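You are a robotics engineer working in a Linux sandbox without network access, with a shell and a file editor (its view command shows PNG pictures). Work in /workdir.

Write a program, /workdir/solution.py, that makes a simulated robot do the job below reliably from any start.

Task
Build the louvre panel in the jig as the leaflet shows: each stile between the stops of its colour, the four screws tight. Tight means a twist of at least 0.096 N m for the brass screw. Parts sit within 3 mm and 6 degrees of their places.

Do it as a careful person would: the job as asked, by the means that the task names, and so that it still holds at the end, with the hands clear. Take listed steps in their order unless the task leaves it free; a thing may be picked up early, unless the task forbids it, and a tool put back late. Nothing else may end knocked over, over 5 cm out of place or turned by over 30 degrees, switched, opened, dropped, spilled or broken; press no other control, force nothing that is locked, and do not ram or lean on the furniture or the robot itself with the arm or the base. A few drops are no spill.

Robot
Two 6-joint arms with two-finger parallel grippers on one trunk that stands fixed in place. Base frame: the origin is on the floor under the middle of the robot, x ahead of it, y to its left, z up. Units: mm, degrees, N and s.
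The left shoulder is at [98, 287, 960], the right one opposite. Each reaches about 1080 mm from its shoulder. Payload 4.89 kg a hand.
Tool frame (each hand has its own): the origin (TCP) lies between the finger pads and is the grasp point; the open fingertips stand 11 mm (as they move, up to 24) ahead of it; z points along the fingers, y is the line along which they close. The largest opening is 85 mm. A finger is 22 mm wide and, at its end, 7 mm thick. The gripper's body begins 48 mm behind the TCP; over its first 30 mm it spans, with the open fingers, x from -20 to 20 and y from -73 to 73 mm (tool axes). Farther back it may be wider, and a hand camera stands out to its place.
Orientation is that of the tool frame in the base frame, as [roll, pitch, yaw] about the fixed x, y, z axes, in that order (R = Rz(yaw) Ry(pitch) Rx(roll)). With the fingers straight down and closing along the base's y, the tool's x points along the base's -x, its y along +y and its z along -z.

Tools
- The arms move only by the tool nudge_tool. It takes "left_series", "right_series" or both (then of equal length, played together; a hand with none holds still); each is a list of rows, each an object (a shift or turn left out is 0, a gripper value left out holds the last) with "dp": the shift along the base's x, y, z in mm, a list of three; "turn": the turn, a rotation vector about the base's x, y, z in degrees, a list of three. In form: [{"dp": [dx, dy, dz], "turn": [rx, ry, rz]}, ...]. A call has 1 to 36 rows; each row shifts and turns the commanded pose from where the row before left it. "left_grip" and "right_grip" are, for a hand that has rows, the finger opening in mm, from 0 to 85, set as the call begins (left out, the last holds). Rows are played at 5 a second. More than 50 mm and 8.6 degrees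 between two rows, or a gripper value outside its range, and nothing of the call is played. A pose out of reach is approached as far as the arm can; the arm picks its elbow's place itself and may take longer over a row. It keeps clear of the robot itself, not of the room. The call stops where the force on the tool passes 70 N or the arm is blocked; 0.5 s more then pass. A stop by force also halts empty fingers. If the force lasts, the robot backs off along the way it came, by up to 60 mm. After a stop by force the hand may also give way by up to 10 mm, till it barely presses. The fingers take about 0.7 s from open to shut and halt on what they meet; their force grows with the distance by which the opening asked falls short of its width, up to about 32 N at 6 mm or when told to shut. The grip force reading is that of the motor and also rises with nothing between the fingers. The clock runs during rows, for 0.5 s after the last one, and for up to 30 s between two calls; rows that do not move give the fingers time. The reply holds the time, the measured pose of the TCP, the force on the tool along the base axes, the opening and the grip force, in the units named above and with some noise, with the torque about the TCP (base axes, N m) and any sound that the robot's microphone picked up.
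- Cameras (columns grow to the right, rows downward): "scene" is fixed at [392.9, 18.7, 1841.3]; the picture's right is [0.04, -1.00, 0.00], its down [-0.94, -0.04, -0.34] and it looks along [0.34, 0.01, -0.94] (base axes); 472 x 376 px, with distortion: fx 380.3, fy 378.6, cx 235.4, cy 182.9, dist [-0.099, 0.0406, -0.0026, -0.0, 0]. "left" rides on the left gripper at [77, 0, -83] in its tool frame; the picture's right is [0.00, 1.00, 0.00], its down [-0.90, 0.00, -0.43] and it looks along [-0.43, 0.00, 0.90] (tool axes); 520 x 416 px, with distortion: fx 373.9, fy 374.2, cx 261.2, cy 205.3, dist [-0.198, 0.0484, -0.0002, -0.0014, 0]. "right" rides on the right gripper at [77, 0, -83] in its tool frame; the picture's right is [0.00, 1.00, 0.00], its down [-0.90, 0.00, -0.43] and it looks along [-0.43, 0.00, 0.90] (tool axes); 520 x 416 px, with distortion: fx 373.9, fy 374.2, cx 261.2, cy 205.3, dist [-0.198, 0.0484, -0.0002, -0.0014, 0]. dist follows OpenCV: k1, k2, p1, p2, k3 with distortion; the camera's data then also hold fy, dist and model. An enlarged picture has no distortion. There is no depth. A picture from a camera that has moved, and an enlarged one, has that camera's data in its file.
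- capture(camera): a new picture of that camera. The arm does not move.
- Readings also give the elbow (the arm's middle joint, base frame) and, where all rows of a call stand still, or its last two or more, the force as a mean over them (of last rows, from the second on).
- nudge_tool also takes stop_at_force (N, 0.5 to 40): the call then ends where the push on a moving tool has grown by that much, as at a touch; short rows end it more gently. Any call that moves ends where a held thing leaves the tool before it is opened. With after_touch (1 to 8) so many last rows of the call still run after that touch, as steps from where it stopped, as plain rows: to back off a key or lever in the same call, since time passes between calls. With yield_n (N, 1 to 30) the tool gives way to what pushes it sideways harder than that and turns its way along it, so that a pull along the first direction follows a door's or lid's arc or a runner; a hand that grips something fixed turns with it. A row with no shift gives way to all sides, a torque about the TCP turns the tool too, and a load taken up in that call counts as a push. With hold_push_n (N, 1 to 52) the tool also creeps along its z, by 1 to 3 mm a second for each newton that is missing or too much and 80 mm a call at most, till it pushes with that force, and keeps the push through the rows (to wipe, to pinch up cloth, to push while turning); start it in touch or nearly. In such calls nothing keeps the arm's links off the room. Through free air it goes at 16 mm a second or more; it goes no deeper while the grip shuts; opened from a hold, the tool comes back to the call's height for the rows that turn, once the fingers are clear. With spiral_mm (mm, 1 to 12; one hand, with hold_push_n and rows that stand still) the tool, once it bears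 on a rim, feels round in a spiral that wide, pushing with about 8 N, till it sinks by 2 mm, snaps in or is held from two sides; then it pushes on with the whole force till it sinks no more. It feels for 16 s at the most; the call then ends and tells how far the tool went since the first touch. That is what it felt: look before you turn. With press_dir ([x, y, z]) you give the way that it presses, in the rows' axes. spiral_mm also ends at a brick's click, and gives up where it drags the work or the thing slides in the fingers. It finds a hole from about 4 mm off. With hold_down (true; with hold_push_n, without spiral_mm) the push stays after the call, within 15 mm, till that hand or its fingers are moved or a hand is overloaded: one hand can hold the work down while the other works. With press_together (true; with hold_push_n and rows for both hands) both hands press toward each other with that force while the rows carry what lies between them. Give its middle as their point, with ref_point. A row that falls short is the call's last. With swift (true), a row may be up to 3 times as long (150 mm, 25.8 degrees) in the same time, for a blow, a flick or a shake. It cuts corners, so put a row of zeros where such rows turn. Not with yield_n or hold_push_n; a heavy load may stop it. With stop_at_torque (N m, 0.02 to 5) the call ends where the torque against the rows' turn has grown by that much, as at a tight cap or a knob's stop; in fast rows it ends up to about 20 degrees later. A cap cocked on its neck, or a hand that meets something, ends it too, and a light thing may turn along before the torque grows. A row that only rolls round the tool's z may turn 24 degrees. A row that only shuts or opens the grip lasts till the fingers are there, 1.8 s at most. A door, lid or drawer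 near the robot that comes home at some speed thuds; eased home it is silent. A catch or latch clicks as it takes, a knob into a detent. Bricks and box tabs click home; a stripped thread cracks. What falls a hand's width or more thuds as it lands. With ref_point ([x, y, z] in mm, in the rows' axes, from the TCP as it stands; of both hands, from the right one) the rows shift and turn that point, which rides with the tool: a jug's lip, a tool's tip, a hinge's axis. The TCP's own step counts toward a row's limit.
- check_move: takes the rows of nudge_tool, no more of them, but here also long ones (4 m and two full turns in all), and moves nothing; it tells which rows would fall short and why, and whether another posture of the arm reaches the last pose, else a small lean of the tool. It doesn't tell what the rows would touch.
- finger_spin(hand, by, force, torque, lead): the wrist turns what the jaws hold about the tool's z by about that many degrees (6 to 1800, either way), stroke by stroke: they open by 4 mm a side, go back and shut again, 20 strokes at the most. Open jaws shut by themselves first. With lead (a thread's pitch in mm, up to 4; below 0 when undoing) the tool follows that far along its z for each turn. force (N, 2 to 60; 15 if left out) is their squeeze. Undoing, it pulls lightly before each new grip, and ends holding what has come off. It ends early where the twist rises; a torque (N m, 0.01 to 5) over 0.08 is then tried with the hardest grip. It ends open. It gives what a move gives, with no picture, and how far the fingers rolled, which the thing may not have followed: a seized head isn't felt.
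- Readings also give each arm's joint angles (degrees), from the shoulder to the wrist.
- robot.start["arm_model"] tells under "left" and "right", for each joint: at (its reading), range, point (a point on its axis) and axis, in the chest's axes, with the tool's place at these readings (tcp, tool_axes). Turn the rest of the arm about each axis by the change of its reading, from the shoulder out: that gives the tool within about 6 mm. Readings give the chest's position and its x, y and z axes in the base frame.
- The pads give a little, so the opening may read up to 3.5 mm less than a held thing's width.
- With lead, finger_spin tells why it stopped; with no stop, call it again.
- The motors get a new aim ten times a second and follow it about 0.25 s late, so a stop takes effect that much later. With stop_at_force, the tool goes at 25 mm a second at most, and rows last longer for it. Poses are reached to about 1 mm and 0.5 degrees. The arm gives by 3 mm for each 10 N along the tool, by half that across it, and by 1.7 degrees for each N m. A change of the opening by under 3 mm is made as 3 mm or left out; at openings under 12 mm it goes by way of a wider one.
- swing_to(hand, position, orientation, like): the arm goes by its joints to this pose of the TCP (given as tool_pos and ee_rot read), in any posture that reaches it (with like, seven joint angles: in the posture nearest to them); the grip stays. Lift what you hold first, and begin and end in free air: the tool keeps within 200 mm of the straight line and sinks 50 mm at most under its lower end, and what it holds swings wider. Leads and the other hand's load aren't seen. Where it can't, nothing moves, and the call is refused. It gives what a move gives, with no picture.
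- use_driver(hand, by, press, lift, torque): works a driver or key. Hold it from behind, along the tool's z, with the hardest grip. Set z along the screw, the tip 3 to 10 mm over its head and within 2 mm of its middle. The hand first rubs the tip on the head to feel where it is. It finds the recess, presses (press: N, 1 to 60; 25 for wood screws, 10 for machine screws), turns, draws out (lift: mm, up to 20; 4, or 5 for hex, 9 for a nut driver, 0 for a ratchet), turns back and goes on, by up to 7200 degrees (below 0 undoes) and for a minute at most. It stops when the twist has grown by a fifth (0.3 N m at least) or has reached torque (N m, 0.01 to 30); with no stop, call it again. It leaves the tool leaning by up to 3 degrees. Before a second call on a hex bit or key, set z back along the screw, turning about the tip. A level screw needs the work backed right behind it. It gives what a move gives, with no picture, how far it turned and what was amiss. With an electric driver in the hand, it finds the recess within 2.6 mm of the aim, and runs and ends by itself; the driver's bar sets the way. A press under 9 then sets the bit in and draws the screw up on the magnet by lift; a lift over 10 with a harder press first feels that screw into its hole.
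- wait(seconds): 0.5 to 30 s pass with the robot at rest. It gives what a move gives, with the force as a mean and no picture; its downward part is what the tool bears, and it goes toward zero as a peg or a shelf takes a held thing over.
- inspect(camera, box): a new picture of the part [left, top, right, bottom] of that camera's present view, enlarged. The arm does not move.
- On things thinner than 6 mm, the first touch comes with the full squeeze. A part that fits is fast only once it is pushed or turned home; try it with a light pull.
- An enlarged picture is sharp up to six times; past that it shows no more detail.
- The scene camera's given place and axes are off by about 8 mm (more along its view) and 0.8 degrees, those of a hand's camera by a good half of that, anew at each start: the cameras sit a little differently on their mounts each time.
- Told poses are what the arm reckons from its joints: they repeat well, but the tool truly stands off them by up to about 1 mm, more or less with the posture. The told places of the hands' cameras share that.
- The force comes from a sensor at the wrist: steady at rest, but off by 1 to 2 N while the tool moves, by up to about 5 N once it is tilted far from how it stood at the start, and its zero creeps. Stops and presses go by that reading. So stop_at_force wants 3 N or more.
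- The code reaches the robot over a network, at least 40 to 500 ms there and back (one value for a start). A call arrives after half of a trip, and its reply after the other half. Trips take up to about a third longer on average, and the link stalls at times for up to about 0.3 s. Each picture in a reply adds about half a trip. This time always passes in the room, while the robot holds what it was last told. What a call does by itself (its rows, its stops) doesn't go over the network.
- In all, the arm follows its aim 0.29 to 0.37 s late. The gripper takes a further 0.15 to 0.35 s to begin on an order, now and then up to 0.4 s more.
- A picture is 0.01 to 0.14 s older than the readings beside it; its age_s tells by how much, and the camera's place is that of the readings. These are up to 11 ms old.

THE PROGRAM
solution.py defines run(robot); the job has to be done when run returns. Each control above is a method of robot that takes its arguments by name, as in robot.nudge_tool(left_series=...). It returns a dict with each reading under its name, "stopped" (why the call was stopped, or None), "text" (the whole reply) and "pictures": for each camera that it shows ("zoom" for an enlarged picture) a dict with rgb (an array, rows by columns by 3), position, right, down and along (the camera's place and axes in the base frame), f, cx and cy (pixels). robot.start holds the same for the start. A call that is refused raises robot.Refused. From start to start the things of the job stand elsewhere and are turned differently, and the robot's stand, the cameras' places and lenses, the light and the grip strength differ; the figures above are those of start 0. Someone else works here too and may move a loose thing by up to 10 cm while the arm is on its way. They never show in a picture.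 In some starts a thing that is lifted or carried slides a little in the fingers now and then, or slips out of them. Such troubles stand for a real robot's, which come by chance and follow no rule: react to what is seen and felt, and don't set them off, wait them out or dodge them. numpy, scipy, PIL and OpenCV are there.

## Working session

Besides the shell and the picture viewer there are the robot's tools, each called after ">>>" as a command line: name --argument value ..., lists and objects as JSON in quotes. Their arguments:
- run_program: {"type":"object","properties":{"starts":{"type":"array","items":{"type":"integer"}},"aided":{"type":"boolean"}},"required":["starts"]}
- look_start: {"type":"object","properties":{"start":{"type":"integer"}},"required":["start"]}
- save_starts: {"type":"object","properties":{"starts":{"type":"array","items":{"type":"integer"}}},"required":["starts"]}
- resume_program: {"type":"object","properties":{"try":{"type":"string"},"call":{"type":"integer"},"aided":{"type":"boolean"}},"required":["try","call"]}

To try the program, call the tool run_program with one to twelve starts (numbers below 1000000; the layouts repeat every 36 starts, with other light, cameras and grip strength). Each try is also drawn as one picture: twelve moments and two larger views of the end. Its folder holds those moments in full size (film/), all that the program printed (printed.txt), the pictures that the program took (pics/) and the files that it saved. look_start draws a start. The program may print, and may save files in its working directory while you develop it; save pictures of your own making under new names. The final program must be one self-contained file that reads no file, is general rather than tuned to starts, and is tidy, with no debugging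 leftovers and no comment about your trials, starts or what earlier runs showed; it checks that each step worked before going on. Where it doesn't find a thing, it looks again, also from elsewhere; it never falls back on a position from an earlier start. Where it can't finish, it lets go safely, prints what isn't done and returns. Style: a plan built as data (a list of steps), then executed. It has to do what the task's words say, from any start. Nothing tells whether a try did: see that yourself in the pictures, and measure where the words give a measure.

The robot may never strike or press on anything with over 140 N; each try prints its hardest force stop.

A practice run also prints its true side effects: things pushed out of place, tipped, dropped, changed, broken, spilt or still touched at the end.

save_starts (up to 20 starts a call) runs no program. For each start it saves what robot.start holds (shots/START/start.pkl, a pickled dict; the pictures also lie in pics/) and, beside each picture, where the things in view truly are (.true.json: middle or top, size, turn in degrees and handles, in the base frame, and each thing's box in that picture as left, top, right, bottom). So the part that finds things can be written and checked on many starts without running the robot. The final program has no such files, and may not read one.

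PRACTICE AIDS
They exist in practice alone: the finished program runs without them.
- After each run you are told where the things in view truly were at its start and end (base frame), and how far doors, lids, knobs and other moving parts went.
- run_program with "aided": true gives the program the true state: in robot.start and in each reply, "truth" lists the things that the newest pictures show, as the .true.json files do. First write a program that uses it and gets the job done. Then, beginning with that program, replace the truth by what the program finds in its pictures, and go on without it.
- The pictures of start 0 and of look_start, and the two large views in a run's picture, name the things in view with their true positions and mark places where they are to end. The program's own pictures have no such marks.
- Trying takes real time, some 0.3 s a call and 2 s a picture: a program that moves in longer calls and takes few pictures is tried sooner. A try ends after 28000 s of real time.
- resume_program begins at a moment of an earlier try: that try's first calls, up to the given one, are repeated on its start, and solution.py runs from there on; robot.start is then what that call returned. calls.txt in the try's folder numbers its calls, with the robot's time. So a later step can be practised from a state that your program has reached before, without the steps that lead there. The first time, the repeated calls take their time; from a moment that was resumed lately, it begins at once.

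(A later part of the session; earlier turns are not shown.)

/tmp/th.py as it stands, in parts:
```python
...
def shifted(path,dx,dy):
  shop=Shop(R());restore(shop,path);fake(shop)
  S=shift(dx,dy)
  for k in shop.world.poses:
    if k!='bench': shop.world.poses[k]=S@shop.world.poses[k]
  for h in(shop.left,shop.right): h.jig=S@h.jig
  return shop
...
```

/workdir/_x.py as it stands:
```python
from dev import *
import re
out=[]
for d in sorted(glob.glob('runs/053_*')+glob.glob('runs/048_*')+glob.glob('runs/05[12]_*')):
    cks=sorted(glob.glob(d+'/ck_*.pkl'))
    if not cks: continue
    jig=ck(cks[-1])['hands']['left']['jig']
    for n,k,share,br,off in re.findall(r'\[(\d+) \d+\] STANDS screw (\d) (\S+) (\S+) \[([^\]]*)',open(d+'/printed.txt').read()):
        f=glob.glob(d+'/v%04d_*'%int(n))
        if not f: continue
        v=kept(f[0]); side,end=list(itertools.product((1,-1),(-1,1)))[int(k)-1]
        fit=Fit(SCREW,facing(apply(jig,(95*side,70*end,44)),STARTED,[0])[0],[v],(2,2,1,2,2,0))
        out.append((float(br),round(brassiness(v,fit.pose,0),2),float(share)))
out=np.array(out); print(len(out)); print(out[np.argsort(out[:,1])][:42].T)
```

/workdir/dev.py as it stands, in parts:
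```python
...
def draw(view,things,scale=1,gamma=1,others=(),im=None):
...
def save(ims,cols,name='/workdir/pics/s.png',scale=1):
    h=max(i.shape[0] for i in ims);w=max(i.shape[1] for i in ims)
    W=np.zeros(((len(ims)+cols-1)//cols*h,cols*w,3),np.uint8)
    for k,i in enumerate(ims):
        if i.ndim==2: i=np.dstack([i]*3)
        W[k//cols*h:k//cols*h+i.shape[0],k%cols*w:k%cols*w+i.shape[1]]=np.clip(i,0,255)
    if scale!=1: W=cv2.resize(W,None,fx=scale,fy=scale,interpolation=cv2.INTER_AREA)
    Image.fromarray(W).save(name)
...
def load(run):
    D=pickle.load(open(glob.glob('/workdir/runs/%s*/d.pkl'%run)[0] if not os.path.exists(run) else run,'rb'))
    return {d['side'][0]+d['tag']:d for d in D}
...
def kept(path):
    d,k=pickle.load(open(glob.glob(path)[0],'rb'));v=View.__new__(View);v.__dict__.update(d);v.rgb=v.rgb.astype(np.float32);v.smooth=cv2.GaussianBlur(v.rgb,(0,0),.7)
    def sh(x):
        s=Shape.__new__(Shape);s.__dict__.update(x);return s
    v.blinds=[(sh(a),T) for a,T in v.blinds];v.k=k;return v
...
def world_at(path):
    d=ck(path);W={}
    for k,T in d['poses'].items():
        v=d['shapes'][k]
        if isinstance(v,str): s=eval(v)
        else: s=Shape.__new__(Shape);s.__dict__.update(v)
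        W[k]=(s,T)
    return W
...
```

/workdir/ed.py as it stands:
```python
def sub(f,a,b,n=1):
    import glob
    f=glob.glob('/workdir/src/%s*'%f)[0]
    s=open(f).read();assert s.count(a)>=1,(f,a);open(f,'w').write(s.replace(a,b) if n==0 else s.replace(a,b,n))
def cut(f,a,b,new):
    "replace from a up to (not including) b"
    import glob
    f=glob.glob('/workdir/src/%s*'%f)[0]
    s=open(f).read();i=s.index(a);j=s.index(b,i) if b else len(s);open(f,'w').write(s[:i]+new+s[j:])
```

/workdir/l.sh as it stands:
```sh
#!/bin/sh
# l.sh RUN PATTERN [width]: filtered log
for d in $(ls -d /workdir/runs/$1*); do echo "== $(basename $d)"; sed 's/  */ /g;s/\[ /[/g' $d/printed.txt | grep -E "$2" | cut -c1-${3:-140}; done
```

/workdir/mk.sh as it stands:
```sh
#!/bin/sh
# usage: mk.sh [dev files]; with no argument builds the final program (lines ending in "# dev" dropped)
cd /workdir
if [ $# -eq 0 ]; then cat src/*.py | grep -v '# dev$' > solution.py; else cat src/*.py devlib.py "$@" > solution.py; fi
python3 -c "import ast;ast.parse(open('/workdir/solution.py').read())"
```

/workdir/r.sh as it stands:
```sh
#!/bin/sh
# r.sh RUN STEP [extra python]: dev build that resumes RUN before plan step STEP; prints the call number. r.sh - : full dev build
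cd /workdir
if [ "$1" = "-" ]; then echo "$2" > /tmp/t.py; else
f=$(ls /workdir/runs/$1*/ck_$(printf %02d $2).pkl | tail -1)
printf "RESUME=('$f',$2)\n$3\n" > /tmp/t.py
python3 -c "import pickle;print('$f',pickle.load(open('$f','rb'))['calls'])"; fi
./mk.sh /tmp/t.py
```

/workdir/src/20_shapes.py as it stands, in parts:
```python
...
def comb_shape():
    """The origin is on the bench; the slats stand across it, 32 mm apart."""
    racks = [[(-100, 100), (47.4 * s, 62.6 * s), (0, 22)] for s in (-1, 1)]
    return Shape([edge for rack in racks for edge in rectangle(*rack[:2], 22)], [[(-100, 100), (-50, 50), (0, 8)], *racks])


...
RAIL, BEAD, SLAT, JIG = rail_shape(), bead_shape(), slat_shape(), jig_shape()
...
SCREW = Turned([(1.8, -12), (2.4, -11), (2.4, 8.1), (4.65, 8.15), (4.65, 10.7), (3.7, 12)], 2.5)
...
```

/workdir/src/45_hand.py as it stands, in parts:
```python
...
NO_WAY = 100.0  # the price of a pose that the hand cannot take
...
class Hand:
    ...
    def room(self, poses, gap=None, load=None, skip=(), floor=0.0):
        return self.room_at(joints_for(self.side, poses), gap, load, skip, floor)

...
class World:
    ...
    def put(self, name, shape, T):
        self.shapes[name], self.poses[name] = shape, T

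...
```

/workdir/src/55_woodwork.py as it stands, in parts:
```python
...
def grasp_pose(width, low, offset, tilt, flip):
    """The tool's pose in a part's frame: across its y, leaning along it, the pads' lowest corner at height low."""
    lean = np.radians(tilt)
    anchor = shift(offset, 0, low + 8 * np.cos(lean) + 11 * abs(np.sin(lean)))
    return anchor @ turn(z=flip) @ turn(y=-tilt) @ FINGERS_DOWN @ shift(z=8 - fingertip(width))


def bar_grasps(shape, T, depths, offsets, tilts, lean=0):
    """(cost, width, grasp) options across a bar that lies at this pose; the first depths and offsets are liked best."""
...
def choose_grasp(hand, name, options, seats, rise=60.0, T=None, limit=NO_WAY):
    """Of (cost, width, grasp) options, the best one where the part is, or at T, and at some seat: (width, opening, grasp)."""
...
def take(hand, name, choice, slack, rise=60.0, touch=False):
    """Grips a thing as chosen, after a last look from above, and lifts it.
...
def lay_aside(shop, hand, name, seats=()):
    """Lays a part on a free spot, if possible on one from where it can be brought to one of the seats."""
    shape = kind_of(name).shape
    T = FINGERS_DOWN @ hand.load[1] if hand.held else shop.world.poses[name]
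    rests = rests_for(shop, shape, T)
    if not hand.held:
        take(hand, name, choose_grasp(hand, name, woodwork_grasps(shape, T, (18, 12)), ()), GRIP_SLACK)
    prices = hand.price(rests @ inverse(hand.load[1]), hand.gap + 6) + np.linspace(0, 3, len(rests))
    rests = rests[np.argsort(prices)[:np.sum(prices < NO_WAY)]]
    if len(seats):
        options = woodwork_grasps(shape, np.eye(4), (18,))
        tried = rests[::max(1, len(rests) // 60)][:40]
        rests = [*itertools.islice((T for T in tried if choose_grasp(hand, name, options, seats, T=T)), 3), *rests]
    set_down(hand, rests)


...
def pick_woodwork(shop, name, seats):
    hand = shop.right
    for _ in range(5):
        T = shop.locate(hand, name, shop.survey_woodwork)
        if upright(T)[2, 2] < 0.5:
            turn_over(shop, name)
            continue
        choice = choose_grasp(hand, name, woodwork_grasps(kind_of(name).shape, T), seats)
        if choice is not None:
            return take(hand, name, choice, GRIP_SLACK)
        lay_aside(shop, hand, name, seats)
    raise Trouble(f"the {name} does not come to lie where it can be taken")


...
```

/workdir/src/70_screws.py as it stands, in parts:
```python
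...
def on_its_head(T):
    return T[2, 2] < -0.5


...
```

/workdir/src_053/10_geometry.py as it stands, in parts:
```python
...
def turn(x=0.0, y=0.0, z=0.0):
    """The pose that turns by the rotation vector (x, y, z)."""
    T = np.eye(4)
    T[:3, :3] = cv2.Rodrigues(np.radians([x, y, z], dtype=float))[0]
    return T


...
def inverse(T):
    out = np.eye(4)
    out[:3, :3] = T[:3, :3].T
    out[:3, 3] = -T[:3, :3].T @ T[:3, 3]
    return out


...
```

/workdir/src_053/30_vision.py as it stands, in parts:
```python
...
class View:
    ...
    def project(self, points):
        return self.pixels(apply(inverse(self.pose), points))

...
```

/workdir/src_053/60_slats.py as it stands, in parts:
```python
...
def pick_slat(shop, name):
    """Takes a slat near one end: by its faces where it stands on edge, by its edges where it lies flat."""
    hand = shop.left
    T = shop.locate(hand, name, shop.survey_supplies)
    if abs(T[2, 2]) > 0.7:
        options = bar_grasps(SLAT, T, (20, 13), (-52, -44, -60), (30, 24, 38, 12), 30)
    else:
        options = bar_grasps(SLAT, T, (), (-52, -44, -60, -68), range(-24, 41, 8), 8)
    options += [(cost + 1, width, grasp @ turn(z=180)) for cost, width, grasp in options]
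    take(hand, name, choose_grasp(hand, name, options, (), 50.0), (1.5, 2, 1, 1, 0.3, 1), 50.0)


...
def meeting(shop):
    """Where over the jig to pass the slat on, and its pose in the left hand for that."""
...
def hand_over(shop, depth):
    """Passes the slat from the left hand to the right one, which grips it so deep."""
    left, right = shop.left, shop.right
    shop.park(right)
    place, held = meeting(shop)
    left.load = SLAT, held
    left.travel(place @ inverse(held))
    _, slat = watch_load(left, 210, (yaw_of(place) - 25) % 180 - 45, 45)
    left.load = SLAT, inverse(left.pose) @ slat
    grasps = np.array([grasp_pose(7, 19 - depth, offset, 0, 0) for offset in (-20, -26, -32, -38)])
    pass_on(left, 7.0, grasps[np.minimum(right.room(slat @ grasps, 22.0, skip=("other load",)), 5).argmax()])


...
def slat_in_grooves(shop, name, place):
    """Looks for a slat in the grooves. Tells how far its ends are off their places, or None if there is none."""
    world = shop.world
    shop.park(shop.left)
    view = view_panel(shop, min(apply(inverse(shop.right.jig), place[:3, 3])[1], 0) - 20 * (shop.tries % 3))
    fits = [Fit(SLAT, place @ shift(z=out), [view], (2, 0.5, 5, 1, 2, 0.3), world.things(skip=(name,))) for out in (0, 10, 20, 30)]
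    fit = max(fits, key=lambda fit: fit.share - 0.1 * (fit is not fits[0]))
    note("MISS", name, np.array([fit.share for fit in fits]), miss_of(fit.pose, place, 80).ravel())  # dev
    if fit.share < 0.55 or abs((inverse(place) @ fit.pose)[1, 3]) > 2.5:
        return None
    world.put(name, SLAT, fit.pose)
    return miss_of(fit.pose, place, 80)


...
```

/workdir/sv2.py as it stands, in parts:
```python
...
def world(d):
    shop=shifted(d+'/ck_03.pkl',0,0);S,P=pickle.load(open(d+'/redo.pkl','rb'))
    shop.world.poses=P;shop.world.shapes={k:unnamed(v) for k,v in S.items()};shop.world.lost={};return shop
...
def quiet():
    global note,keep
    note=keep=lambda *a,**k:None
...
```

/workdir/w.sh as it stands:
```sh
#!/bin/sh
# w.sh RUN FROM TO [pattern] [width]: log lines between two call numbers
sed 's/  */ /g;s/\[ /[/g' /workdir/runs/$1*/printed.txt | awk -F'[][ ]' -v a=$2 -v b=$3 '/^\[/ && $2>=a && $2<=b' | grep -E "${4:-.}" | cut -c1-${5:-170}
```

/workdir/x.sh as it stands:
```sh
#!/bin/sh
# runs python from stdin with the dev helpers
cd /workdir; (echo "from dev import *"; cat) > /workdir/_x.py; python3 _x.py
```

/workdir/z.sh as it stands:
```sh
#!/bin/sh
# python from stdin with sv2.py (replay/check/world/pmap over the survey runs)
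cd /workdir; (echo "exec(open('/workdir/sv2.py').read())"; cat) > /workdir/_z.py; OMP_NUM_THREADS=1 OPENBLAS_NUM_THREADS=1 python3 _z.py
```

```bash
cd /workdir && ./z.sh <<'E'
quiet()
shop=shifted('runs/053_start156/ck_09.pkl',0,0); left,right=shop.left,shop.right
for kind,T,opts in (('edge',np.eye(4),((20,),(-44,-60),(12,24,30,38))),('flat',turn(x=90),((),(-44,-68),(-24,-8,8,24,40)))):
  for flip in (0,180):
    for off in opts[1]:
      row=[]
      for tilt in opts[2]:
        c,w,g=bar_grasps(SLAT,T,opts[0],(off,),(tilt,))[0]; g=g@turn(z=flip)
        left.load=SLAT,inverse(g); left.gap=w
        place,held=meeting(shop); left.load=SLAT,held; left.pose=place@inverse(held)
        grasps=np.array([grasp_pose(7,4,o,0,0) for o in (-20,-38,-56)])
        row.append('%d:%s'%(tilt,right.room(place@grasps,22.,skip=('other load',)).round().astype(int)))
      print(kind,flip,off,*row)
E
grep -h "grasp slat" runs/0[45]*/printed.txt | sed 's/.*<//;s/  */ /g' | sort | uniq -c | sort -rn | head
```

```text
edge 0 -44 12:[-39 -26  -9] 24:[-19  -1  17] 30:[-7 11 29] 38:[ 9 27 45]
edge 0 -60 12:[-28 -11   7] 24:[-3 15 32] 30:[ 9 27 45] 38:[25 43 61]
edge 180 -44 12:[-52 -42 -49] 24:[-38 -38 -23] 30:[-38 -24  -8] 38:[-22  -5  12]
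edge 180 -60 12:[-44 -47 -37] 24:[-40 -25  -7] 30:[-26 -10   8] 38:[-7 10 28]
flat 0 -44 -24:[11 27 42] -8:[23 40 58] 8:[35 52 70] 24:[46 64 79] 40:[56 74 82]
flat 0 -68 -24:[32 43 48] -8:[46 64 72] 8:[58 76 84] 24:[70 83 82] 40:[77 87 82]
flat 180 -44 -24:[11 27 29] -8:[23 40 47] 8:[35 52 70] 24:[46 64 79] 40:[56 74 82]
flat 180 -68 -24:[32 27 27] -8:[46 47 50] 8:[58 72 79] 24:[70 83 82] 40:[77 87 82]
     89 [-60.2 0. 25.1] r[180. 30. 180.]>
     47 [60.2 -0. 25.1] r[180. 30. -0.]>
      1 [60.2 -0. 25.1] r[180. -30. 180.]>
```

```bash
cd /workdir && python3 - <<'E'
from ed import *
cut('60','''    if abs(T[2, 2]) > 0.7:''','''    take(hand, name, choose''','''    if abs(T[2, 2]) > 0.7:  # the hand leans off the middle to leave room for the other, the more so with its camera inward
        options = bar_grasps(SLAT, T, (20, 13), (-52, -60, -68), (30, 24, 38), 30)
        inward = bar_grasps(SLAT, T, (20, 13), (-60, -68), (38, 46))
    else:
        options = inward = bar_grasps(SLAT, T, (), (-52, -44, -60, -68), range(-24, 41, 8), 8)
    options = options + [(cost + 1, width, grasp @ turn(z=180)) for cost, width, grasp in inward]
''')
sub('60','for offset in (-20, -26, -32, -38)','for offset in range(-20, -57, -6)')
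E
for s in 053_start146 053_start149 053_start157 048_start133; do grep -B6 -A9 'slat is not home' runs/$s/printed.txt | grep -E 'MISS|pushed|slid ' | sed 's/  */ /g' | cut -c1-130; echo; done; sed -n '/^def panel_offset/,/^def stile_seats/p;/^def view_panel/,/^def [a-u]/p' src/55_woodwork.py | head -50
```

```text
[464 834] slid 28.98 [-0.4 0.6 -0.7] [ 0.07 -0.02 -0.07]
[469 844] pushed [-0.15 0.79 -4.32] [-0.3 0.8 0.1]
[474 853] MISS slat 6 [0.34 0.56 0.42 0.27] [-0.36 -9.47 9.39 -0.36 -9. 8.94]
[481 860] MISS slat 6 [0.67 0.46 0.37 0.31] [ 0. 0.72 -0.66 0. 0.39 -0.35]
[484 866] pushed [-0.47 0.79 -3.9 ] [-0.6 1. -0.6]
[488 871] MISS slat 6 [0.62 0.5 0.37 0.35] [ 0. 0.77 -0.71 0. 0.61 -0.56]

[566 1026] slid 27.38 [1.5 1.4 0.3] [0.13 0.07 0.15]
[571 1037] pushed [ 0.06 0.52 -3.32] [ 1.1 2.4 -0.4]
[576 1047] MISS slat 6 [0.54 0.39 0.45 0.26] [ 0. 0.31 -0.43 0. 0.43 -0.53]
[583 1054] MISS slat 6 [0.66 0.36 0.45 0.22] [ 0. 0.24 -0.22 0. 0.06 -0.08]
[586 1061] pushed [ 0.1 1.45 -1.82] [ 0.9 2. -0.2]
[590 1067] MISS slat 6 [0.72 0.45 0.45 0.23] [ 0. 0.46 -0.43 0. 0.45 -0.44]

[533 968] slid 28.64 [ 1.1 -0.8 0.3] [0.05 0.07 0.05]
[538 980] pushed [ 0.17 0.53 -2.18] [ 1. -0.4 0.5]
[543 989] MISS slat 6 [0.39 0.35 0.35 0.23] [ 0. 2.02 -1.93 0. 2.04 -1.94]
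[550 996] MISS slat 6 [0.66 0.45 0.35 0.34] [ 0. 0.58 -0.54 0. 0.64 -0.62]
[553 1003] pushed [ 0.05 0.25 -2.88] [ 0.9 -0.5 0.5]
[557 1008] MISS slat 6 [0.68 0.47 0.37 0.31] [ 0. 0.4 -0.37 0. 0.3 -0.29]

[497 944] slid 25.26 [-0.8 -0.3 0.7] [-0.04 -0.15 0.02]
[502 955] pushed [-0.61 1.25 -4.56] [-1. 1.7 1.6]
[507 964] MISS slat 6 [0.44 0.59 0.35 0.33] [-0.43 -8.51 8.53 -0.43 -8.04 8.1 ]
[514 972] MISS slat 6 [0.66 0.4 0.35 0.43] [-0. 0.39 -0.34 -0. 0.07 -0.06]
[517 978] pushed [-0.49 1.45 -2.96] [-1.6 1.8 2.2]
[521 983] MISS slat 6 [0.61 0.47 0.37 0.35] [ 0. 0.45 -0.38 0. 0.46 -0.43]

def view_panel(shop, y=0.0, stiles=True):
    """Looks down on the panel at y and, unless told not to, brings the stiles' poses up to date."""
    view = shop.right.look_at(shop.spot(0, y, 30), 300)
    keep("panel", view)  # dev
    for name in sorted(shop.seated & {"red stile", "blue stile"}) if stiles else ():
        shop.world.refit(name, [view], (2, 1, 2, 0.2, 0.2, 0.5))
    return view


def panel_offset(shop, view):
def panel_offset(shop, view):
    """How far off its known place the panel shows from here. What the hand holds shows just as far off."""
    world, offsets = shop.world, [(np.inf, np.zeros(3))]
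    for name in ("red stile", "blue stile"):
        fit = Fit(world.shapes[name], world.poses[name], [view], (2, 1.5, 2, 0.3, 0.3, 0.2), world.things(skip=(name,)))
        note("offset", name, fit.share, fit.spread, difference(world.poses[name], fit.pose)[0])  # dev
        if fit.share > 0.6:
            offsets.append((fit.spread[0], difference(world.poses[name], fit.pose)[0]))
    return shift(*min(offsets, key=lambda offset: offset[0])[1])


def snug_down(hand, goal, out, mouth):
    """Lowers a stile or a bead a little inboard, then brings it against the jig's outer stops. Tells how far short it stays."""
    hand.settle(above(moved(goal, -2 * out), hand.pose[2, 3] - goal[2, 3]))
    short = lower(hand, goal, mouth)
    if short > 4.5:
        return short
    hand.line(above(hand.aim, 2), 2)
    hand.slide(5 * out, 3.0, 0.5)
    note("against", hand.force, np.r_[difference(goal, hand.pose)])  # dev
    return lower(hand, goal, mouth)


def miss_of(T, seat, reach):
    """How far a part's two ends, so far from its middle, are off their places."""
    ends = [(-reach, 0, 0), (reach, 0, 0)]
    return apply(T, ends) - apply(seat, ends)


def fit_woodwork(shop, name, seats_of, side):
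    hand, world = shop.right, shop.world
    for holder in (hand, shop.left):
        if holder.held:
            shop.park(holder.other)
            lay_aside(shop, holder, name, seats_of(shop, side) if holder is hand else ())
    shop.park(shop.left)
    pick_woodwork(shop, name, seats_of(shop, side))
    way = best_seat(hand, seats_of(shop, side))
    seat = seats_of(shop, side)[way]
    along, out = seat[:3, 0], -seat[:3, 1]
```

```bash
cd /workdir && ./x.sh <<'E'
W=world_at('runs/053_start146/ck_13*')
ims=[]
for n in (474,488):
    v=kept(glob.glob('runs/053_start146/v0%d_*'%n)[0])
    im=draw(v,[W['slat 6']],3,others=[W[k] for k in W if k not in('slat 6',)]); x,y=(v.project(W['slat 6'][1][:3,3][None])[0]*3).astype(int)
    ims.append(im[max(y-380,0):y+380,x-250:x+250])
save(ims,2)
E
grep -h "MISS slat [456]" runs/053*/printed.txt runs/048*/printed.txt | awk '{print $5,$6}' | tr -d '[' | sort | awk '{a[$1]=a[$1]" "$2} END{for(k in a) print k, a[k]}'
```

```text
4  0.5 0.66 0.67 0.76 0.8 0.83 0.84 0.87 0.89 0.89 0.9 0.91 0.92 0.93 0.94 0.97 0.97 0.98 0.98 0.98 0.98 0.99 1.
5  0.61 0.67 0.68 0.72 0.75 0.82 0.84 0.86 0.86 0.87 0.88 0.9 0.9 0.91 0.91 0.92 0.94 0.95 0.96 0.98 0.99 1.
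6  0.34 0.39 0.44 0.54 0.61 0.61 0.62 0.66 0.66 0.66 0.67 0.68 0.72 0.78 0.79 0.79 0.82 0.82 0.83 0.83 0.85 0.85 0.87 0.87 0.9 0.91 0.94 0.95 0.97 0.97
```

View /workdir/pics/s.png

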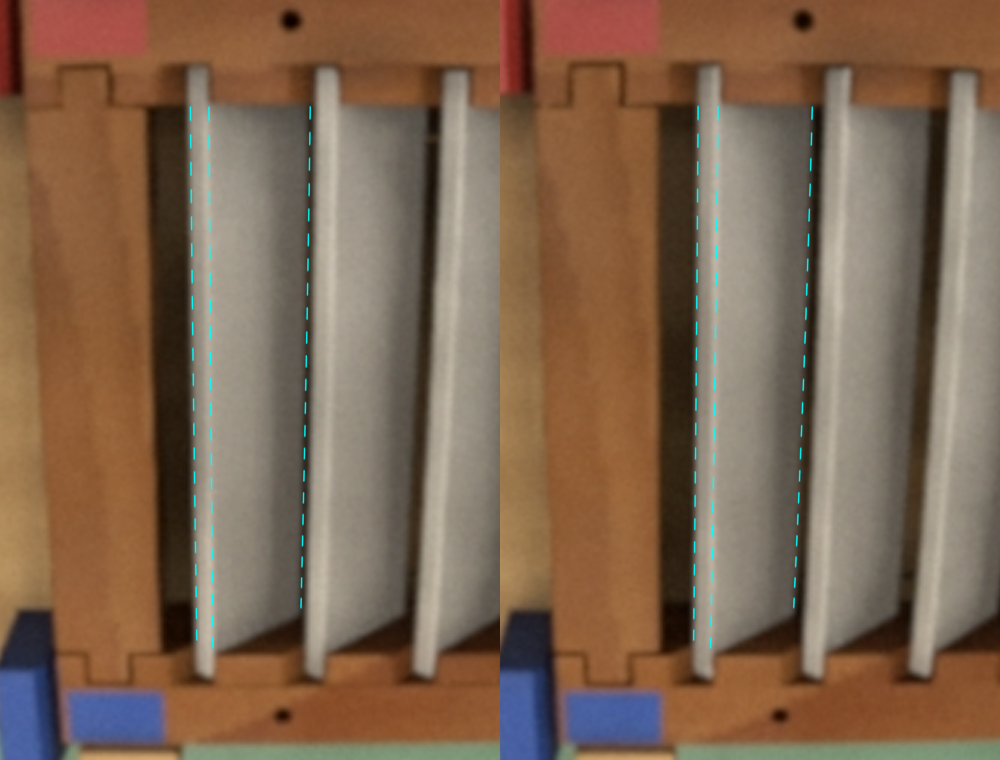

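```bash
cd /workdir && python3 - <<'E'
from ed import *
sub('60','place[:3, 3])[1], 0) - 20 * (shop.tries % 3))','place[:3, 3])[1] - 45, 0) + (0, -20, 20)[shop.tries % 3])')
E
cat rr.py | head -20; python3 rr.py "053_start151:18:25 053_start153:18:25 053_start155:19:25 053_start156:9:13" "TRIES=6"
```

```text
"rr.py 'RUN:FIRST:LAST ...' [extra]: one dev build that serves several resumes (chosen by the clock)"
import sys,glob,pickle,os
out=[]
for a in sys.argv[1].split():
    run,first,last=a.split(':');d=glob.glob('/workdir/runs/*%s'%run if 'start' in run else '/workdir/runs/%s*'%run)[-1];f='%s/ck_%02d.pkl'%(d,int(first))
    n=pickle.load(open(f,'rb'))['calls'];t=[float(l.split()[1]) for l in open(d+'/calls.txt') if l.split()[0]==str(n)][0]
    out.append((t,f,int(first),int(last)));print(os.path.basename(d),n,t)
open('/tmp/t.py','w').write('RESUMES=%r\n%s\n'%(out,sys.argv[2] if len(sys.argv)>2 else ''));os.system('cd /workdir;./mk.sh /tmp/t.py')
053_start151 718 1574.8
053_start153 635 1172.2
053_start155 684 1202.3
053_start156 282 501.2
```

```bash
cd /workdir && cat > fresh.py <<'E'
"fresh.py RUN CK CALL name x y z: a checkpoint (number CK+50) for a resume right after a slip"
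import sys,pickle,numpy as np
run,k,call,name,*p=sys.argv[1:]
d=pickle.load(open('runs/%s/ck_%02d.pkl'%(run,int(k)),'rb'));d['calls']=int(call);T=np.eye(4);T[:3,3]=list(map(float,p));d['lost'][name]=T;d['poses'].pop(name,None)
for h in d['hands'].values(): [h.pop(x) for x in('aim','pose','gap')]
if 'screw' in name: d['job']['block_in_use']=False
pickle.dump(d,open('runs/%s/ck_%02d.pkl'%(run,int(k)+50),'wb'))
E
sed -i 's/out.append((t,f,int(first),/out.append((t,f,int(first)%50,/' rr.py; python3 fresh.py 053_start151 18 742 "screw 4" 850 249 799; python3 fresh.py 053_start153 18 678 "screw 4" 662 105 820; python3 rr.py "053_start151:68:25 053_start153:68:25 053_start155:19:25 053_start156:9:13" "TRIES=6"
```

```text
053_start151 742 1630.8
053_start153 678 1257.1
053_start155 684 1202.3
053_start156 282 501.2
```

>>> resume_program --try "053_start151" --call 742 --aided true

```text
start 151: the program ran to its end; ended at 2186 s after 241 calls; force stops 0; side effects: none; picture: runs/054_start151/film.png
truly, at the start (base frame, mm): red-tipped stile middle [805.0, -266.0, 758.0], turned -7.0 degrees; louvre rail middle [707.0, -520.0, 758.0], turned 89.0 degrees; cover bead middle [792.0, -389.0, 754.0], turned 2.0 degrees; blue-tipped stile middle [758.0, -332.0, 758.0], turned 0.0 degrees; louvre rail middle [784.0, -618.0, 758.0], turned -52.0 degrees; cover bead middle [795.0, -451.0, 754.0], turned 2.0 degrees; louvre slat middle [707.0, 316.0, 767.0], turned -135.0 degrees; louvre slat middle [708.0, 284.0, 767.0], turned -135.0 degrees; louvre slat middle [708.0, 252.0, 767.0], turned -135.0 degrees; louvre slat middle [708.0, 220.0, 767.0], turned -135.0 degrees; louvre slat middle [709.0, 188.0, 767.0], turned -135.0 degrees; louvre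 slat middle [709.0, 156.0, 767.0], turned -135.0 degrees; brass screw middle [974.0, 316.0, 743.0], turned 82.0 degrees; brass screw middle [885.0, 271.0, 756.0], turned -102.0 degrees; brass screw middle [875.0, 222.0, 756.0], turned -102.0 degrees; brass screw middle [864.0, 173.0, 756.0], turned -102.0 degrees
truly, at the end (base frame, mm): red-tipped stile middle [688.0, -50.0, 770.0], turned -90.0 degrees; louvre rail middle [778.0, -170.0, 770.0], turned 90.0 degrees; cover bead middle [688.0, -50.0, 792.0], turned -90.0 degrees; blue-tipped stile middle [868.0, -50.0, 770.0], turned -90.0 degrees; louvre rail middle [779.0, 70.0, 770.0], turned -90.0 degrees; cover bead middle [868.0, -50.0, 792.0], turned 90.0 degrees; louvre slat middle [778.0, -66.0, 771.0], turned -90.0 degrees; louvre slat middle [778.0, -34.0, 771.0], turned -90.0 degrees; louvre slat middle [779.0, -2.0, 771.0], turned -90.0 degrees; louvre slat middle [778.0, 30.0, 771.0], turned -90.0 degrees; louvre slat middle [778.0, -98.0, 771.0], turned -90.0 degrees; louvre slat middle [778.0, -130.0, 771.0], turned -90.0 degrees; brass screw middle [873.0, 20.0, 788.0], turned 175.0 degrees; brass screw middle [683.0, -120.0, 788.0], turned -165.0 degrees; cross screwdriver middle [708.0, 432.0, 841.0], turned 26.0 degrees; electric cross screwdriver middle [786.0, 468.0, 899.0], turned 27.0 degrees
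truly, parts that move: way bar (green end pushed in: it drives in; red: o slides from -5 (shut) to 5 (open) mm: 5 at the start, 5 to 5 on the way, 5 at the end; electric cross screwdriver shaft turns from 0 (shut) to 360 (open) degrees: -0 at the start, -7809.7 to -0 on the way, -7809.7 at the end
```

>>> resume_program --try "053_start153" --call 678 --aided true

```text
start 153: the program ran to its end; ended at 1577 s after 173 calls; force stops 0; side effects: none; picture: runs/055_start153/film.png
truly, at the start (base frame, mm): red-tipped stile middle [869.0, -316.0, 758.0], turned 5.0 degrees; louvre rail middle [769.0, -580.0, 758.0], turned -91.0 degrees; cover bead middle [784.0, -451.0, 754.0], turned -3.0 degrees; blue-tipped stile middle [798.0, -385.0, 758.0], turned -3.0 degrees; louvre rail middle [791.0, -655.0, 758.0], turned -71.0 degrees; cover bead middle [781.0, -513.0, 754.0], turned -3.0 degrees; louvre slat middle [709.0, 273.0, 767.0], turned 0.0 degrees; louvre slat middle [711.0, 241.0, 767.0], turned 0.0 degrees; louvre slat middle [712.0, 209.0, 767.0], turned 0.0 degrees; louvre slat middle [714.0, 177.0, 767.0], turned 0.0 degrees; louvre slat middle [716.0, 145.0, 767.0], turned 0.0 degrees; louvre slat middle [717.0, 113.0, 767.0], turned 0.0 degrees; brass screw middle [873.0, 280.0, 756.0], turned -93.0 degrees; brass screw middle [870.0, 230.0, 756.0], turned -93.0 degrees; brass screw middle [867.0, 180.0, 756.0], turned -93.0 degrees; brass screw middle [872.0, 92.0, 743.0], turned 11.0 degrees
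truly, at the end (base frame, mm): red-tipped stile middle [688.0, -100.0, 770.0], turned -90.0 degrees; louvre rail middle [779.0, 20.0, 770.0], turned -90.0 degrees; cover bead middle [689.0, -99.0, 792.0], turned -90.0 degrees; blue-tipped stile middle [868.0, -100.0, 770.0], turned -90.0 degrees; louvre rail middle [778.0, -220.0, 770.0], turned -90.0 degrees; cover bead middle [868.0, -101.0, 792.0], turned 90.0 degrees; louvre slat middle [778.0, -84.0, 771.0], turned -90.0 degrees; louvre slat middle [778.0, -148.0, 771.0], turned -90.0 degrees; louvre slat middle [778.0, -52.0, 771.0], turned -90.0 degrees; louvre slat middle [778.0, -20.0, 771.0], turned -90.0 degrees; louvre slat middle [778.0, -180.0, 771.0], turned -90.0 degrees; louvre slat middle [778.0, -116.0, 771.0], turned -90.0 degrees; brass screw middle [683.0, -170.0, 788.0], turned -176.0 degrees; brass screw middle [873.0, -30.0, 788.0], turned 112.0 degrees; cross screwdriver middle [803.0, 395.0, 841.0], turned 15.0 degrees; electric cross screwdriver middle [882.0, 416.0, 899.0], turned 15.0 degrees
truly, parts that move: way bar (green end pushed in: it drives in; red: o slides from -5 (shut) to 5 (open) mm: 5 at the start, 5 to 5 on the way, 5 at the end; electric cross screwdriver shaft turns from 0 (shut) to 360 (open) degrees: -0 at the start, -7648.9 to -0 on the way, -7648.9 at the end
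```

```bash
cd /workdir; ls runs | tail -4; ./l.sh 054 'DONE|TROUBLE|FAILED|Error|LEANT|STOP|SUNK|SWEEP|BACK|sight|lying|loose' 140; ./l.sh 055 'DONE|TROUBLE|FAILED|Error|LEANT|STOP|SUNK|SWEEP|BACK|sight|lying|loose' 140
```

```text
053_start158
053_start159
054_start151
055_start153
== 054_start151
[749 1643] lying [2.17 847. 244. 752. ] [0.71 849. 242. 743. ]
[749 1643] SWEEP 4.92 <[840.8 213. 767.1] r[-169.7 17.2 -111. ]> [0. 1. 0.]
[759 1679] lying [2.81 850. 262. 743. ] [0.71 844. 256. 752. ]
[768 1697] TROUBLE stand screw 4 in its hole the fingers did not close on the screw 4 None None
[787 1736] lying [2.87 850. 262. 743. ] [1.21 845. 244. 743. ] [0.95 848. 251. 752. ]
[796 1754] TROUBLE stand screw 4 in its hole the fingers did not close on the screw 4 None None
[814 1790] lying [2.85 850. 262. 743. ] [0.38 844. 260. 752. ]
[836 1837] DONE 18 stand screw 4 in its hole tries 2 cpu 22.15
[860 1887] sight 0.69 [-1.74 -0.18 0.44] [0.24 0.33 0.48 0.51 0.39 0. ] 0.94 [-0.93 0.67 0.05]
[869 1914] SUNK screw 1 True 786.88
[881 1941] DONE 19 tighten screw 1 tries 0 cpu 25.85
[892 1964] sight 0.74 [-1.46 -0.18 0.69] [0.24 0.31 0.44 0.49 0.38 0. ] 0.67 [-0.79 -0.2 0.39]
[898 1987] SUNK screw 2 True 786.68
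[910 2012] DONE 20 tighten screw 2 tries 0 cpu 29.46
[922 2036] sight 0.77 [-1.64 -0.28 0.91] [0.24 0.31 0.66 0.5 0.41 0. ] 0.93 [-1.65 0.28 0.13]
[931 2062] SUNK screw 3 True 786.78
[942 2085] DONE 21 tighten screw 3 tries 0 cpu 33.23
[952 2105] sight 0.77 [-2.13 -0.86 0.35] [0.27 0.37 0.58 0.57 0.45 0. ] 0.91 [-0.77 0.24 0.4 ]
[958 2127] SUNK screw 4 True 786.88
[972 2155] DONE 22 tighten screw 4 tries 0 cpu 36.15
[978 2176] BACK 0 0 [-1.4 1.6 -2.2] [-0.24 -0.19 -0.07] [-0.1 -0.68 0.08 0.03 0.15 0.26]
[981 2181] DONE 23 put the driver back tries 0 cpu 36.79
[983 2186] DONE 24 clear the hands tries 0 cpu 36.83
[983 2186] ALL DONE
== 055_start153
[685 1266] lying [2.74 684. 147. 751. ] [0.81 689. 145. 760. ]
[713 1309] DONE 18 stand screw 4 in its hole tries 0 cpu 2.21
[738 1350] sight 0.60 [0.31 0.76 -0.2 ] [0.25 0.34 0.52 0.53 0.41 0. ] 0.85 [0.65 -0.55 -0.01]
[743 1363] SUNK screw 1 True 786.97
[755 1386] DONE 19 tighten screw 1 tries 0 cpu 5.42
[765 1404] sight 0.82 [0.65 -0.02 0.98] [0.23 0.31 0.44 0.51 0.38 0. ] 0.67 [2.06 0.79 0.15]
[773 1422] SUNK screw 2 True 786.77
[784 1442] DONE 20 tighten screw 2 tries 0 cpu 8.63
[794 1458] sight 0.74 [1.33 1.56 0.4 ] [0.27 0.33 0.52 0.5 0.41 0. ] 0.89 [0.61 -0.55 0.08]
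[799 1474] SUNK screw 3 True 786.78
[811 1495] DONE 21 tighten screw 3 tries 0 cpu 11.27
[821 1510] sight 0.82 [-0.09 -0.51 -0.7 ] [0.22 0.33 0.69 0.49 0.36 0. ] 0.83 [0.33 -0.02 0.4 ]
[827 1527] SUNK screw 4 True 786.86
[840 1550] DONE 22 tighten screw 4 tries 0 cpu 14.22
[846 1567] BACK 0 0 [-1.3 -1.6 -2.8] [0.21 0.01 0.11] [0.38 -0.05 -0.24 0.07 -0.04 0.14]
[849 1572] DONE 23 put the driver back tries 0 cpu 14.32
[851 1577] DONE 24 clear the hands tries 0 cpu 14.83
[851 1577] ALL DONE
```

```bash
cd /workdir; ./w.sh 054_start151 759 830 'grasp|refit screw 4|gripped' 170; f(){ grep -E "^\[($2)\]" runs/$1/replies.txt | sed 's/right_[a-z_ ]*: [^;]*;//g;s/left_joint[^;]*;//;s/left_elbow[^;]*;//;s/chest[^;]*;//g;s/left joints[^;]*;//;s/left_//g;s/  */ /g;s/clock[^;]*;//;s/gripper_force[^;]*;//' | cut -c1-225; echo; }; f 054_start151 '76[3-6]|79[1-4]'; ./x.sh <<'E'
W=world_at('runs/054_start151/ck_19*');ims=[]
for f in sorted(glob.glob('runs/054_start151/v*hover_screw*')):
    ims.append(draw(kept(f),[W['screw block'],W['comb'],(SCREW,pickle.load(open(f,'rb'))[1]['T'])],1))
save(ims,3,scale=1.1)
E
```

```text
[759 1679] grasp screw 4 14.45 9.00 14.00 <[-16.4 0. 25.2] r[180. 27. 180.]>
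[763 1688] refit screw 4 0.95 0.88 <[849.7 262.2 743.4] r[-4.7 83. -105. ]> [-0.43 0.04 0.01 0.02 0.06 0.53]
[765 1693] gripped 14.00 [-2.6 1.1 1.3] [-0.51 0.39 9.13 0.07 -0.08 -0.28]
[787 1736] grasp screw 4 27.39 9.00 14.00 <[-17.5 0. 24.1] r[180. 31. 180.]>
[791 1746] refit screw 4 0.98 0.97 <[849.7 262.2 743.4] r[-5. 83. -105.]> [-0.43 -0.27 0.05 0.04 0.14 1.17]
[793 1750] gripped 14.00 [-3. 1.6 1.2] [-0.52 -0.17 8.1 0.1 0.12 -0.08]
[814 1790] grasp screw 4 38.98 9.00 14.00 <[-17.5 0. 24.1] r[180. 31. 180.]>
[818 1800] refit screw 4 0.94 0.83 <[849.6 262.1 743.5] r[-4.8 83. -105. ]> [-0.6 -0.17 0.04 -0. -0.02 -0.14]
[822 1809] gripped 9.20 [-2.82 1.66 0.41] [0.37 -0.3 0.88 0.19 0.05 0.08]
[764] {'series': 1} |  tool_pos: [845.6, 239.8, 793.3] ; ee_rot: [-179.0, -56.1, 78.5] ; ft_force: [-1.8, 1.5, -0.4] ; torque: [-0.18, -0.15, -0.11] ; finger_gap: 14.4 ;  chest axes: [[1.0, 0.0, 0.0], [0.0, 1.0, 0.0], [0.0, 0
[765] {'series': 7, 'stop_at_force': 6.0} |  tool_pos: [845.2, 239.9, 771.9] ; ee_rot: [-179.1, -56.1, 78.6] ; ft_force: [-2.6, 1.1, 1.3] ; torque: [-0.28, -0.18, -0.13] ; finger_gap: 14.0 ;  stopped in row 7 (left hand): the
[766] {'series': 3, 'grip': 19.0} |  tool_pos: [845.2, 239.9, 772.1] ; ee_rot: [-179.1, -56.1, 78.6] ; ft_force: [-2.4, 1.3, 1.5] ; mean force: [-2.39, 1.2, 1.1] ; torque: [-0.29, -0.19, -0.16] ; finger_gap: 19.2 ;  chest axe
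[792] {'series': 1} |  tool_pos: [845.5, 240.4, 794.1] ; ee_rot: [-178.7, -52.1, 78.9] ; ft_force: [-1.8, 1.5, 0.3] ; torque: [-0.26, -0.15, -0.12] ; finger_gap: 14.0 ;  chest axes: [[1.0, 0.0, 0.0], [0.0, 1.0, 0.0], [0.0, 0.
[793] {'series': 7, 'stop_at_force': 6.0} |  tool_pos: [845.6, 240.5, 771.8] ; ee_rot: [-178.8, -52.1, 78.9] ; ft_force: [-3.0, 1.6, 1.2] ; torque: [-0.29, -0.23, -0.2] ; finger_gap: 14.0 ;  stopped in row 7 (left hand): the 
[794] {'series': 3, 'grip': 19.0} |  tool_pos: [845.6, 240.6, 772.0] ; ee_rot: [-178.7, -52.1, 78.9] ; ft_force: [-2.8, 1.9, 0.7] ; mean force: [-2.68, 1.83, 0.63] ; torque: [-0.26, -0.24, -0.19] ; finger_gap: 19.2 ;  chest a
```

View /workdir/pics/s.png

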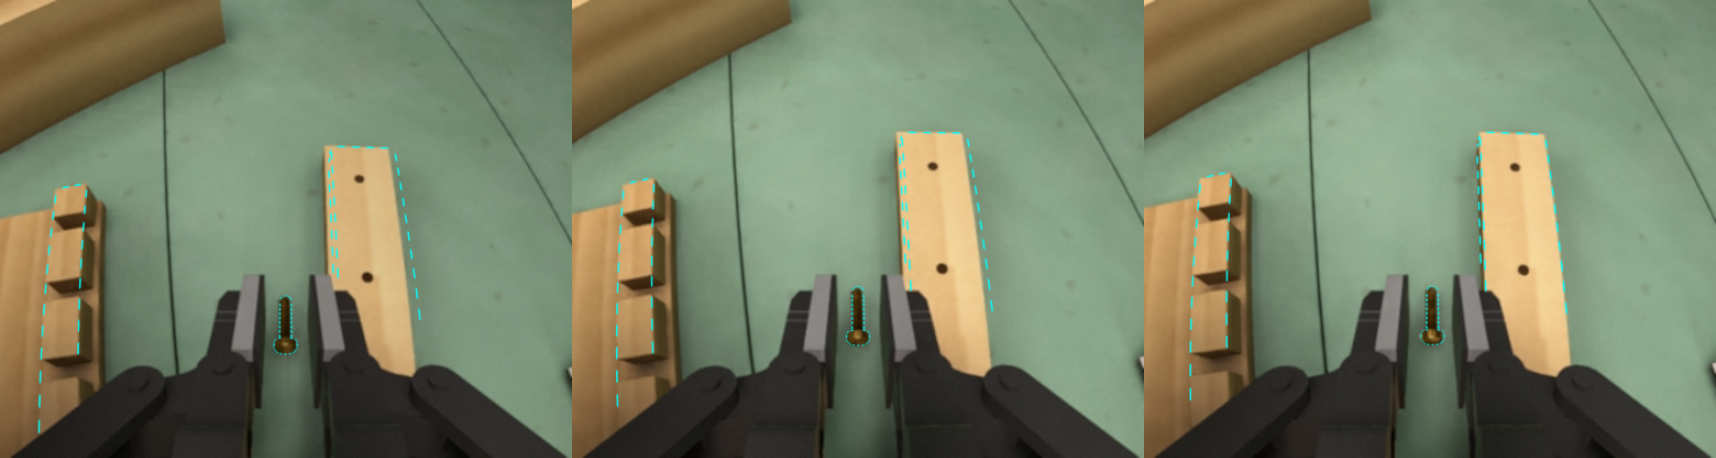

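```bash
cd /workdir && python3 - <<'E'
from ed import *
sub('20','[(-100, 100), (-50, 50), (0, 8)]','[(-100, 100), (-65, 65), (0, 8)]')
sub('70','''    for _ in range(5):
        world.put(name, SCREW, T)
        choice = None if on_its_head(T) else choose_grasp(hand, name, options, seats, 30.0)
''','''    for limit in (18 if shop.tries % 2 else NO_WAY, *[NO_WAY] * 4):  # every other try, it rather moves a screw out of a tight spot
        world.put(name, SCREW, T)
        choice = None if on_its_head(T) else choose_grasp(hand, name, options, seats, 30.0, limit=limit)
''')
E
python3 rr.py "053_start155:19:25 053_start156:9:13" "TRIES=6"
```

```text
053_start155 684 1202.3
053_start156 282 501.2
```

>>> resume_program --try "053_start156" --call 282 --aided true

```text
start 156: the program ran to its end; ended at 879 s after 210 calls; force stops 0; side effects: none; picture: runs/056_start156/film.png
truly, at the start (base frame, mm): red-tipped stile middle [783.0, -265.0, 758.0], turned 0.0 degrees; louvre rail middle [753.0, -525.0, 758.0], turned -90.0 degrees; cover bead middle [783.0, -392.0, 754.0], turned 0.0 degrees; blue-tipped stile middle [783.0, -327.0, 758.0], turned 0.0 degrees; louvre rail middle [784.0, -677.0, 758.0], turned 146.0 degrees; cover bead middle [783.0, -454.0, 754.0], turned 0.0 degrees; louvre slat middle [738.0, 330.0, 767.0], turned 0.0 degrees; louvre slat middle [738.0, 298.0, 767.0], turned 0.0 degrees; louvre slat middle [738.0, 266.0, 767.0], turned 0.0 degrees; louvre slat middle [738.0, 234.0, 767.0], turned 0.0 degrees; louvre slat middle [738.0, 202.0, 767.0], turned 0.0 degrees; louvre slat middle [738.0, 170.0, 767.0], turned 0.0 degrees; brass screw middle [873.0, 325.0, 756.0], turned -90.0 degrees; brass screw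 middle [873.0, 275.0, 756.0], turned -90.0 degrees; brass screw middle [873.0, 225.0, 756.0], turned -90.0 degrees; brass screw middle [873.0, 175.0, 756.0], turned -90.0 degrees
truly, at the end (base frame, mm): red-tipped stile middle [688.0, -50.0, 770.0], turned -90.0 degrees; louvre rail middle [779.0, 70.0, 770.0], turned -90.0 degrees; cover bead middle [783.0, -392.0, 754.0], turned 0.0 degrees; blue-tipped stile middle [868.0, -50.0, 770.0], turned -90.0 degrees; louvre rail middle [778.0, -170.0, 770.0], turned 90.0 degrees; cover bead middle [783.0, -454.0, 754.0], turned 0.0 degrees; louvre slat middle [778.0, -130.0, 771.0], turned -90.0 degrees; louvre slat middle [778.0, -66.0, 771.0], turned -90.0 degrees; louvre slat middle [778.0, -2.0, 771.0], turned -90.0 degrees; louvre slat middle [778.0, 30.0, 771.0], turned -90.0 degrees; louvre slat middle [778.0, -34.0, 771.0], turned -90.0 degrees; louvre slat middle [778.0, -98.0, 771.0], turned -90.0 degrees; cross screwdriver middle [712.0, 440.0, 841.0], turned 0.0 degrees; electric cross screwdriver middle [795.0, 439.0, 899.0], turned 0.0 degrees; bead rest middle [783.0, -426.0, 745.0], turned -90.0 degrees; leaflet middle [1092.0, -50.0, 873.0], turned -90.0 degrees
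```

```bash
cd /workdir && ./l.sh 056 'DONE|TROUBLE|FAILED|Error|MISS' 110; ./r.sh - "GO_ON=True;TRIES=6"
```

```text
== 056_start156
[330 591] MISS slat 3 [1. 0.51 0.36 0.45] [0. 0.6 -0.59 0. 1.08 -1.04]
[331 593] DONE 9 slide in slat 3 tries 0 cpu 2.10
[382 684] MISS slat 4 [1. 0.52 0.33 0.64] [0. 0.74 -0.73 0. 1.07 -1.03]
[383 685] DONE 10 slide in slat 4 tries 0 cpu 3.71
[443 789] MISS slat 5 [1. 0.56 0.34 0.56] [0. 0.73 -0.7 0. 1.13 -1.08]
[444 790] DONE 11 slide in slat 5 tries 0 cpu 5.64
[491 878] MISS slat 6 [1. 0.49 0.4 0.44] [0. 0.44 -0.4 0. 0.74 -0.7 ]
[492 879] DONE 12 slide in slat 6 tries 0 cpu 7.16
[492 879] ALL DONE
```

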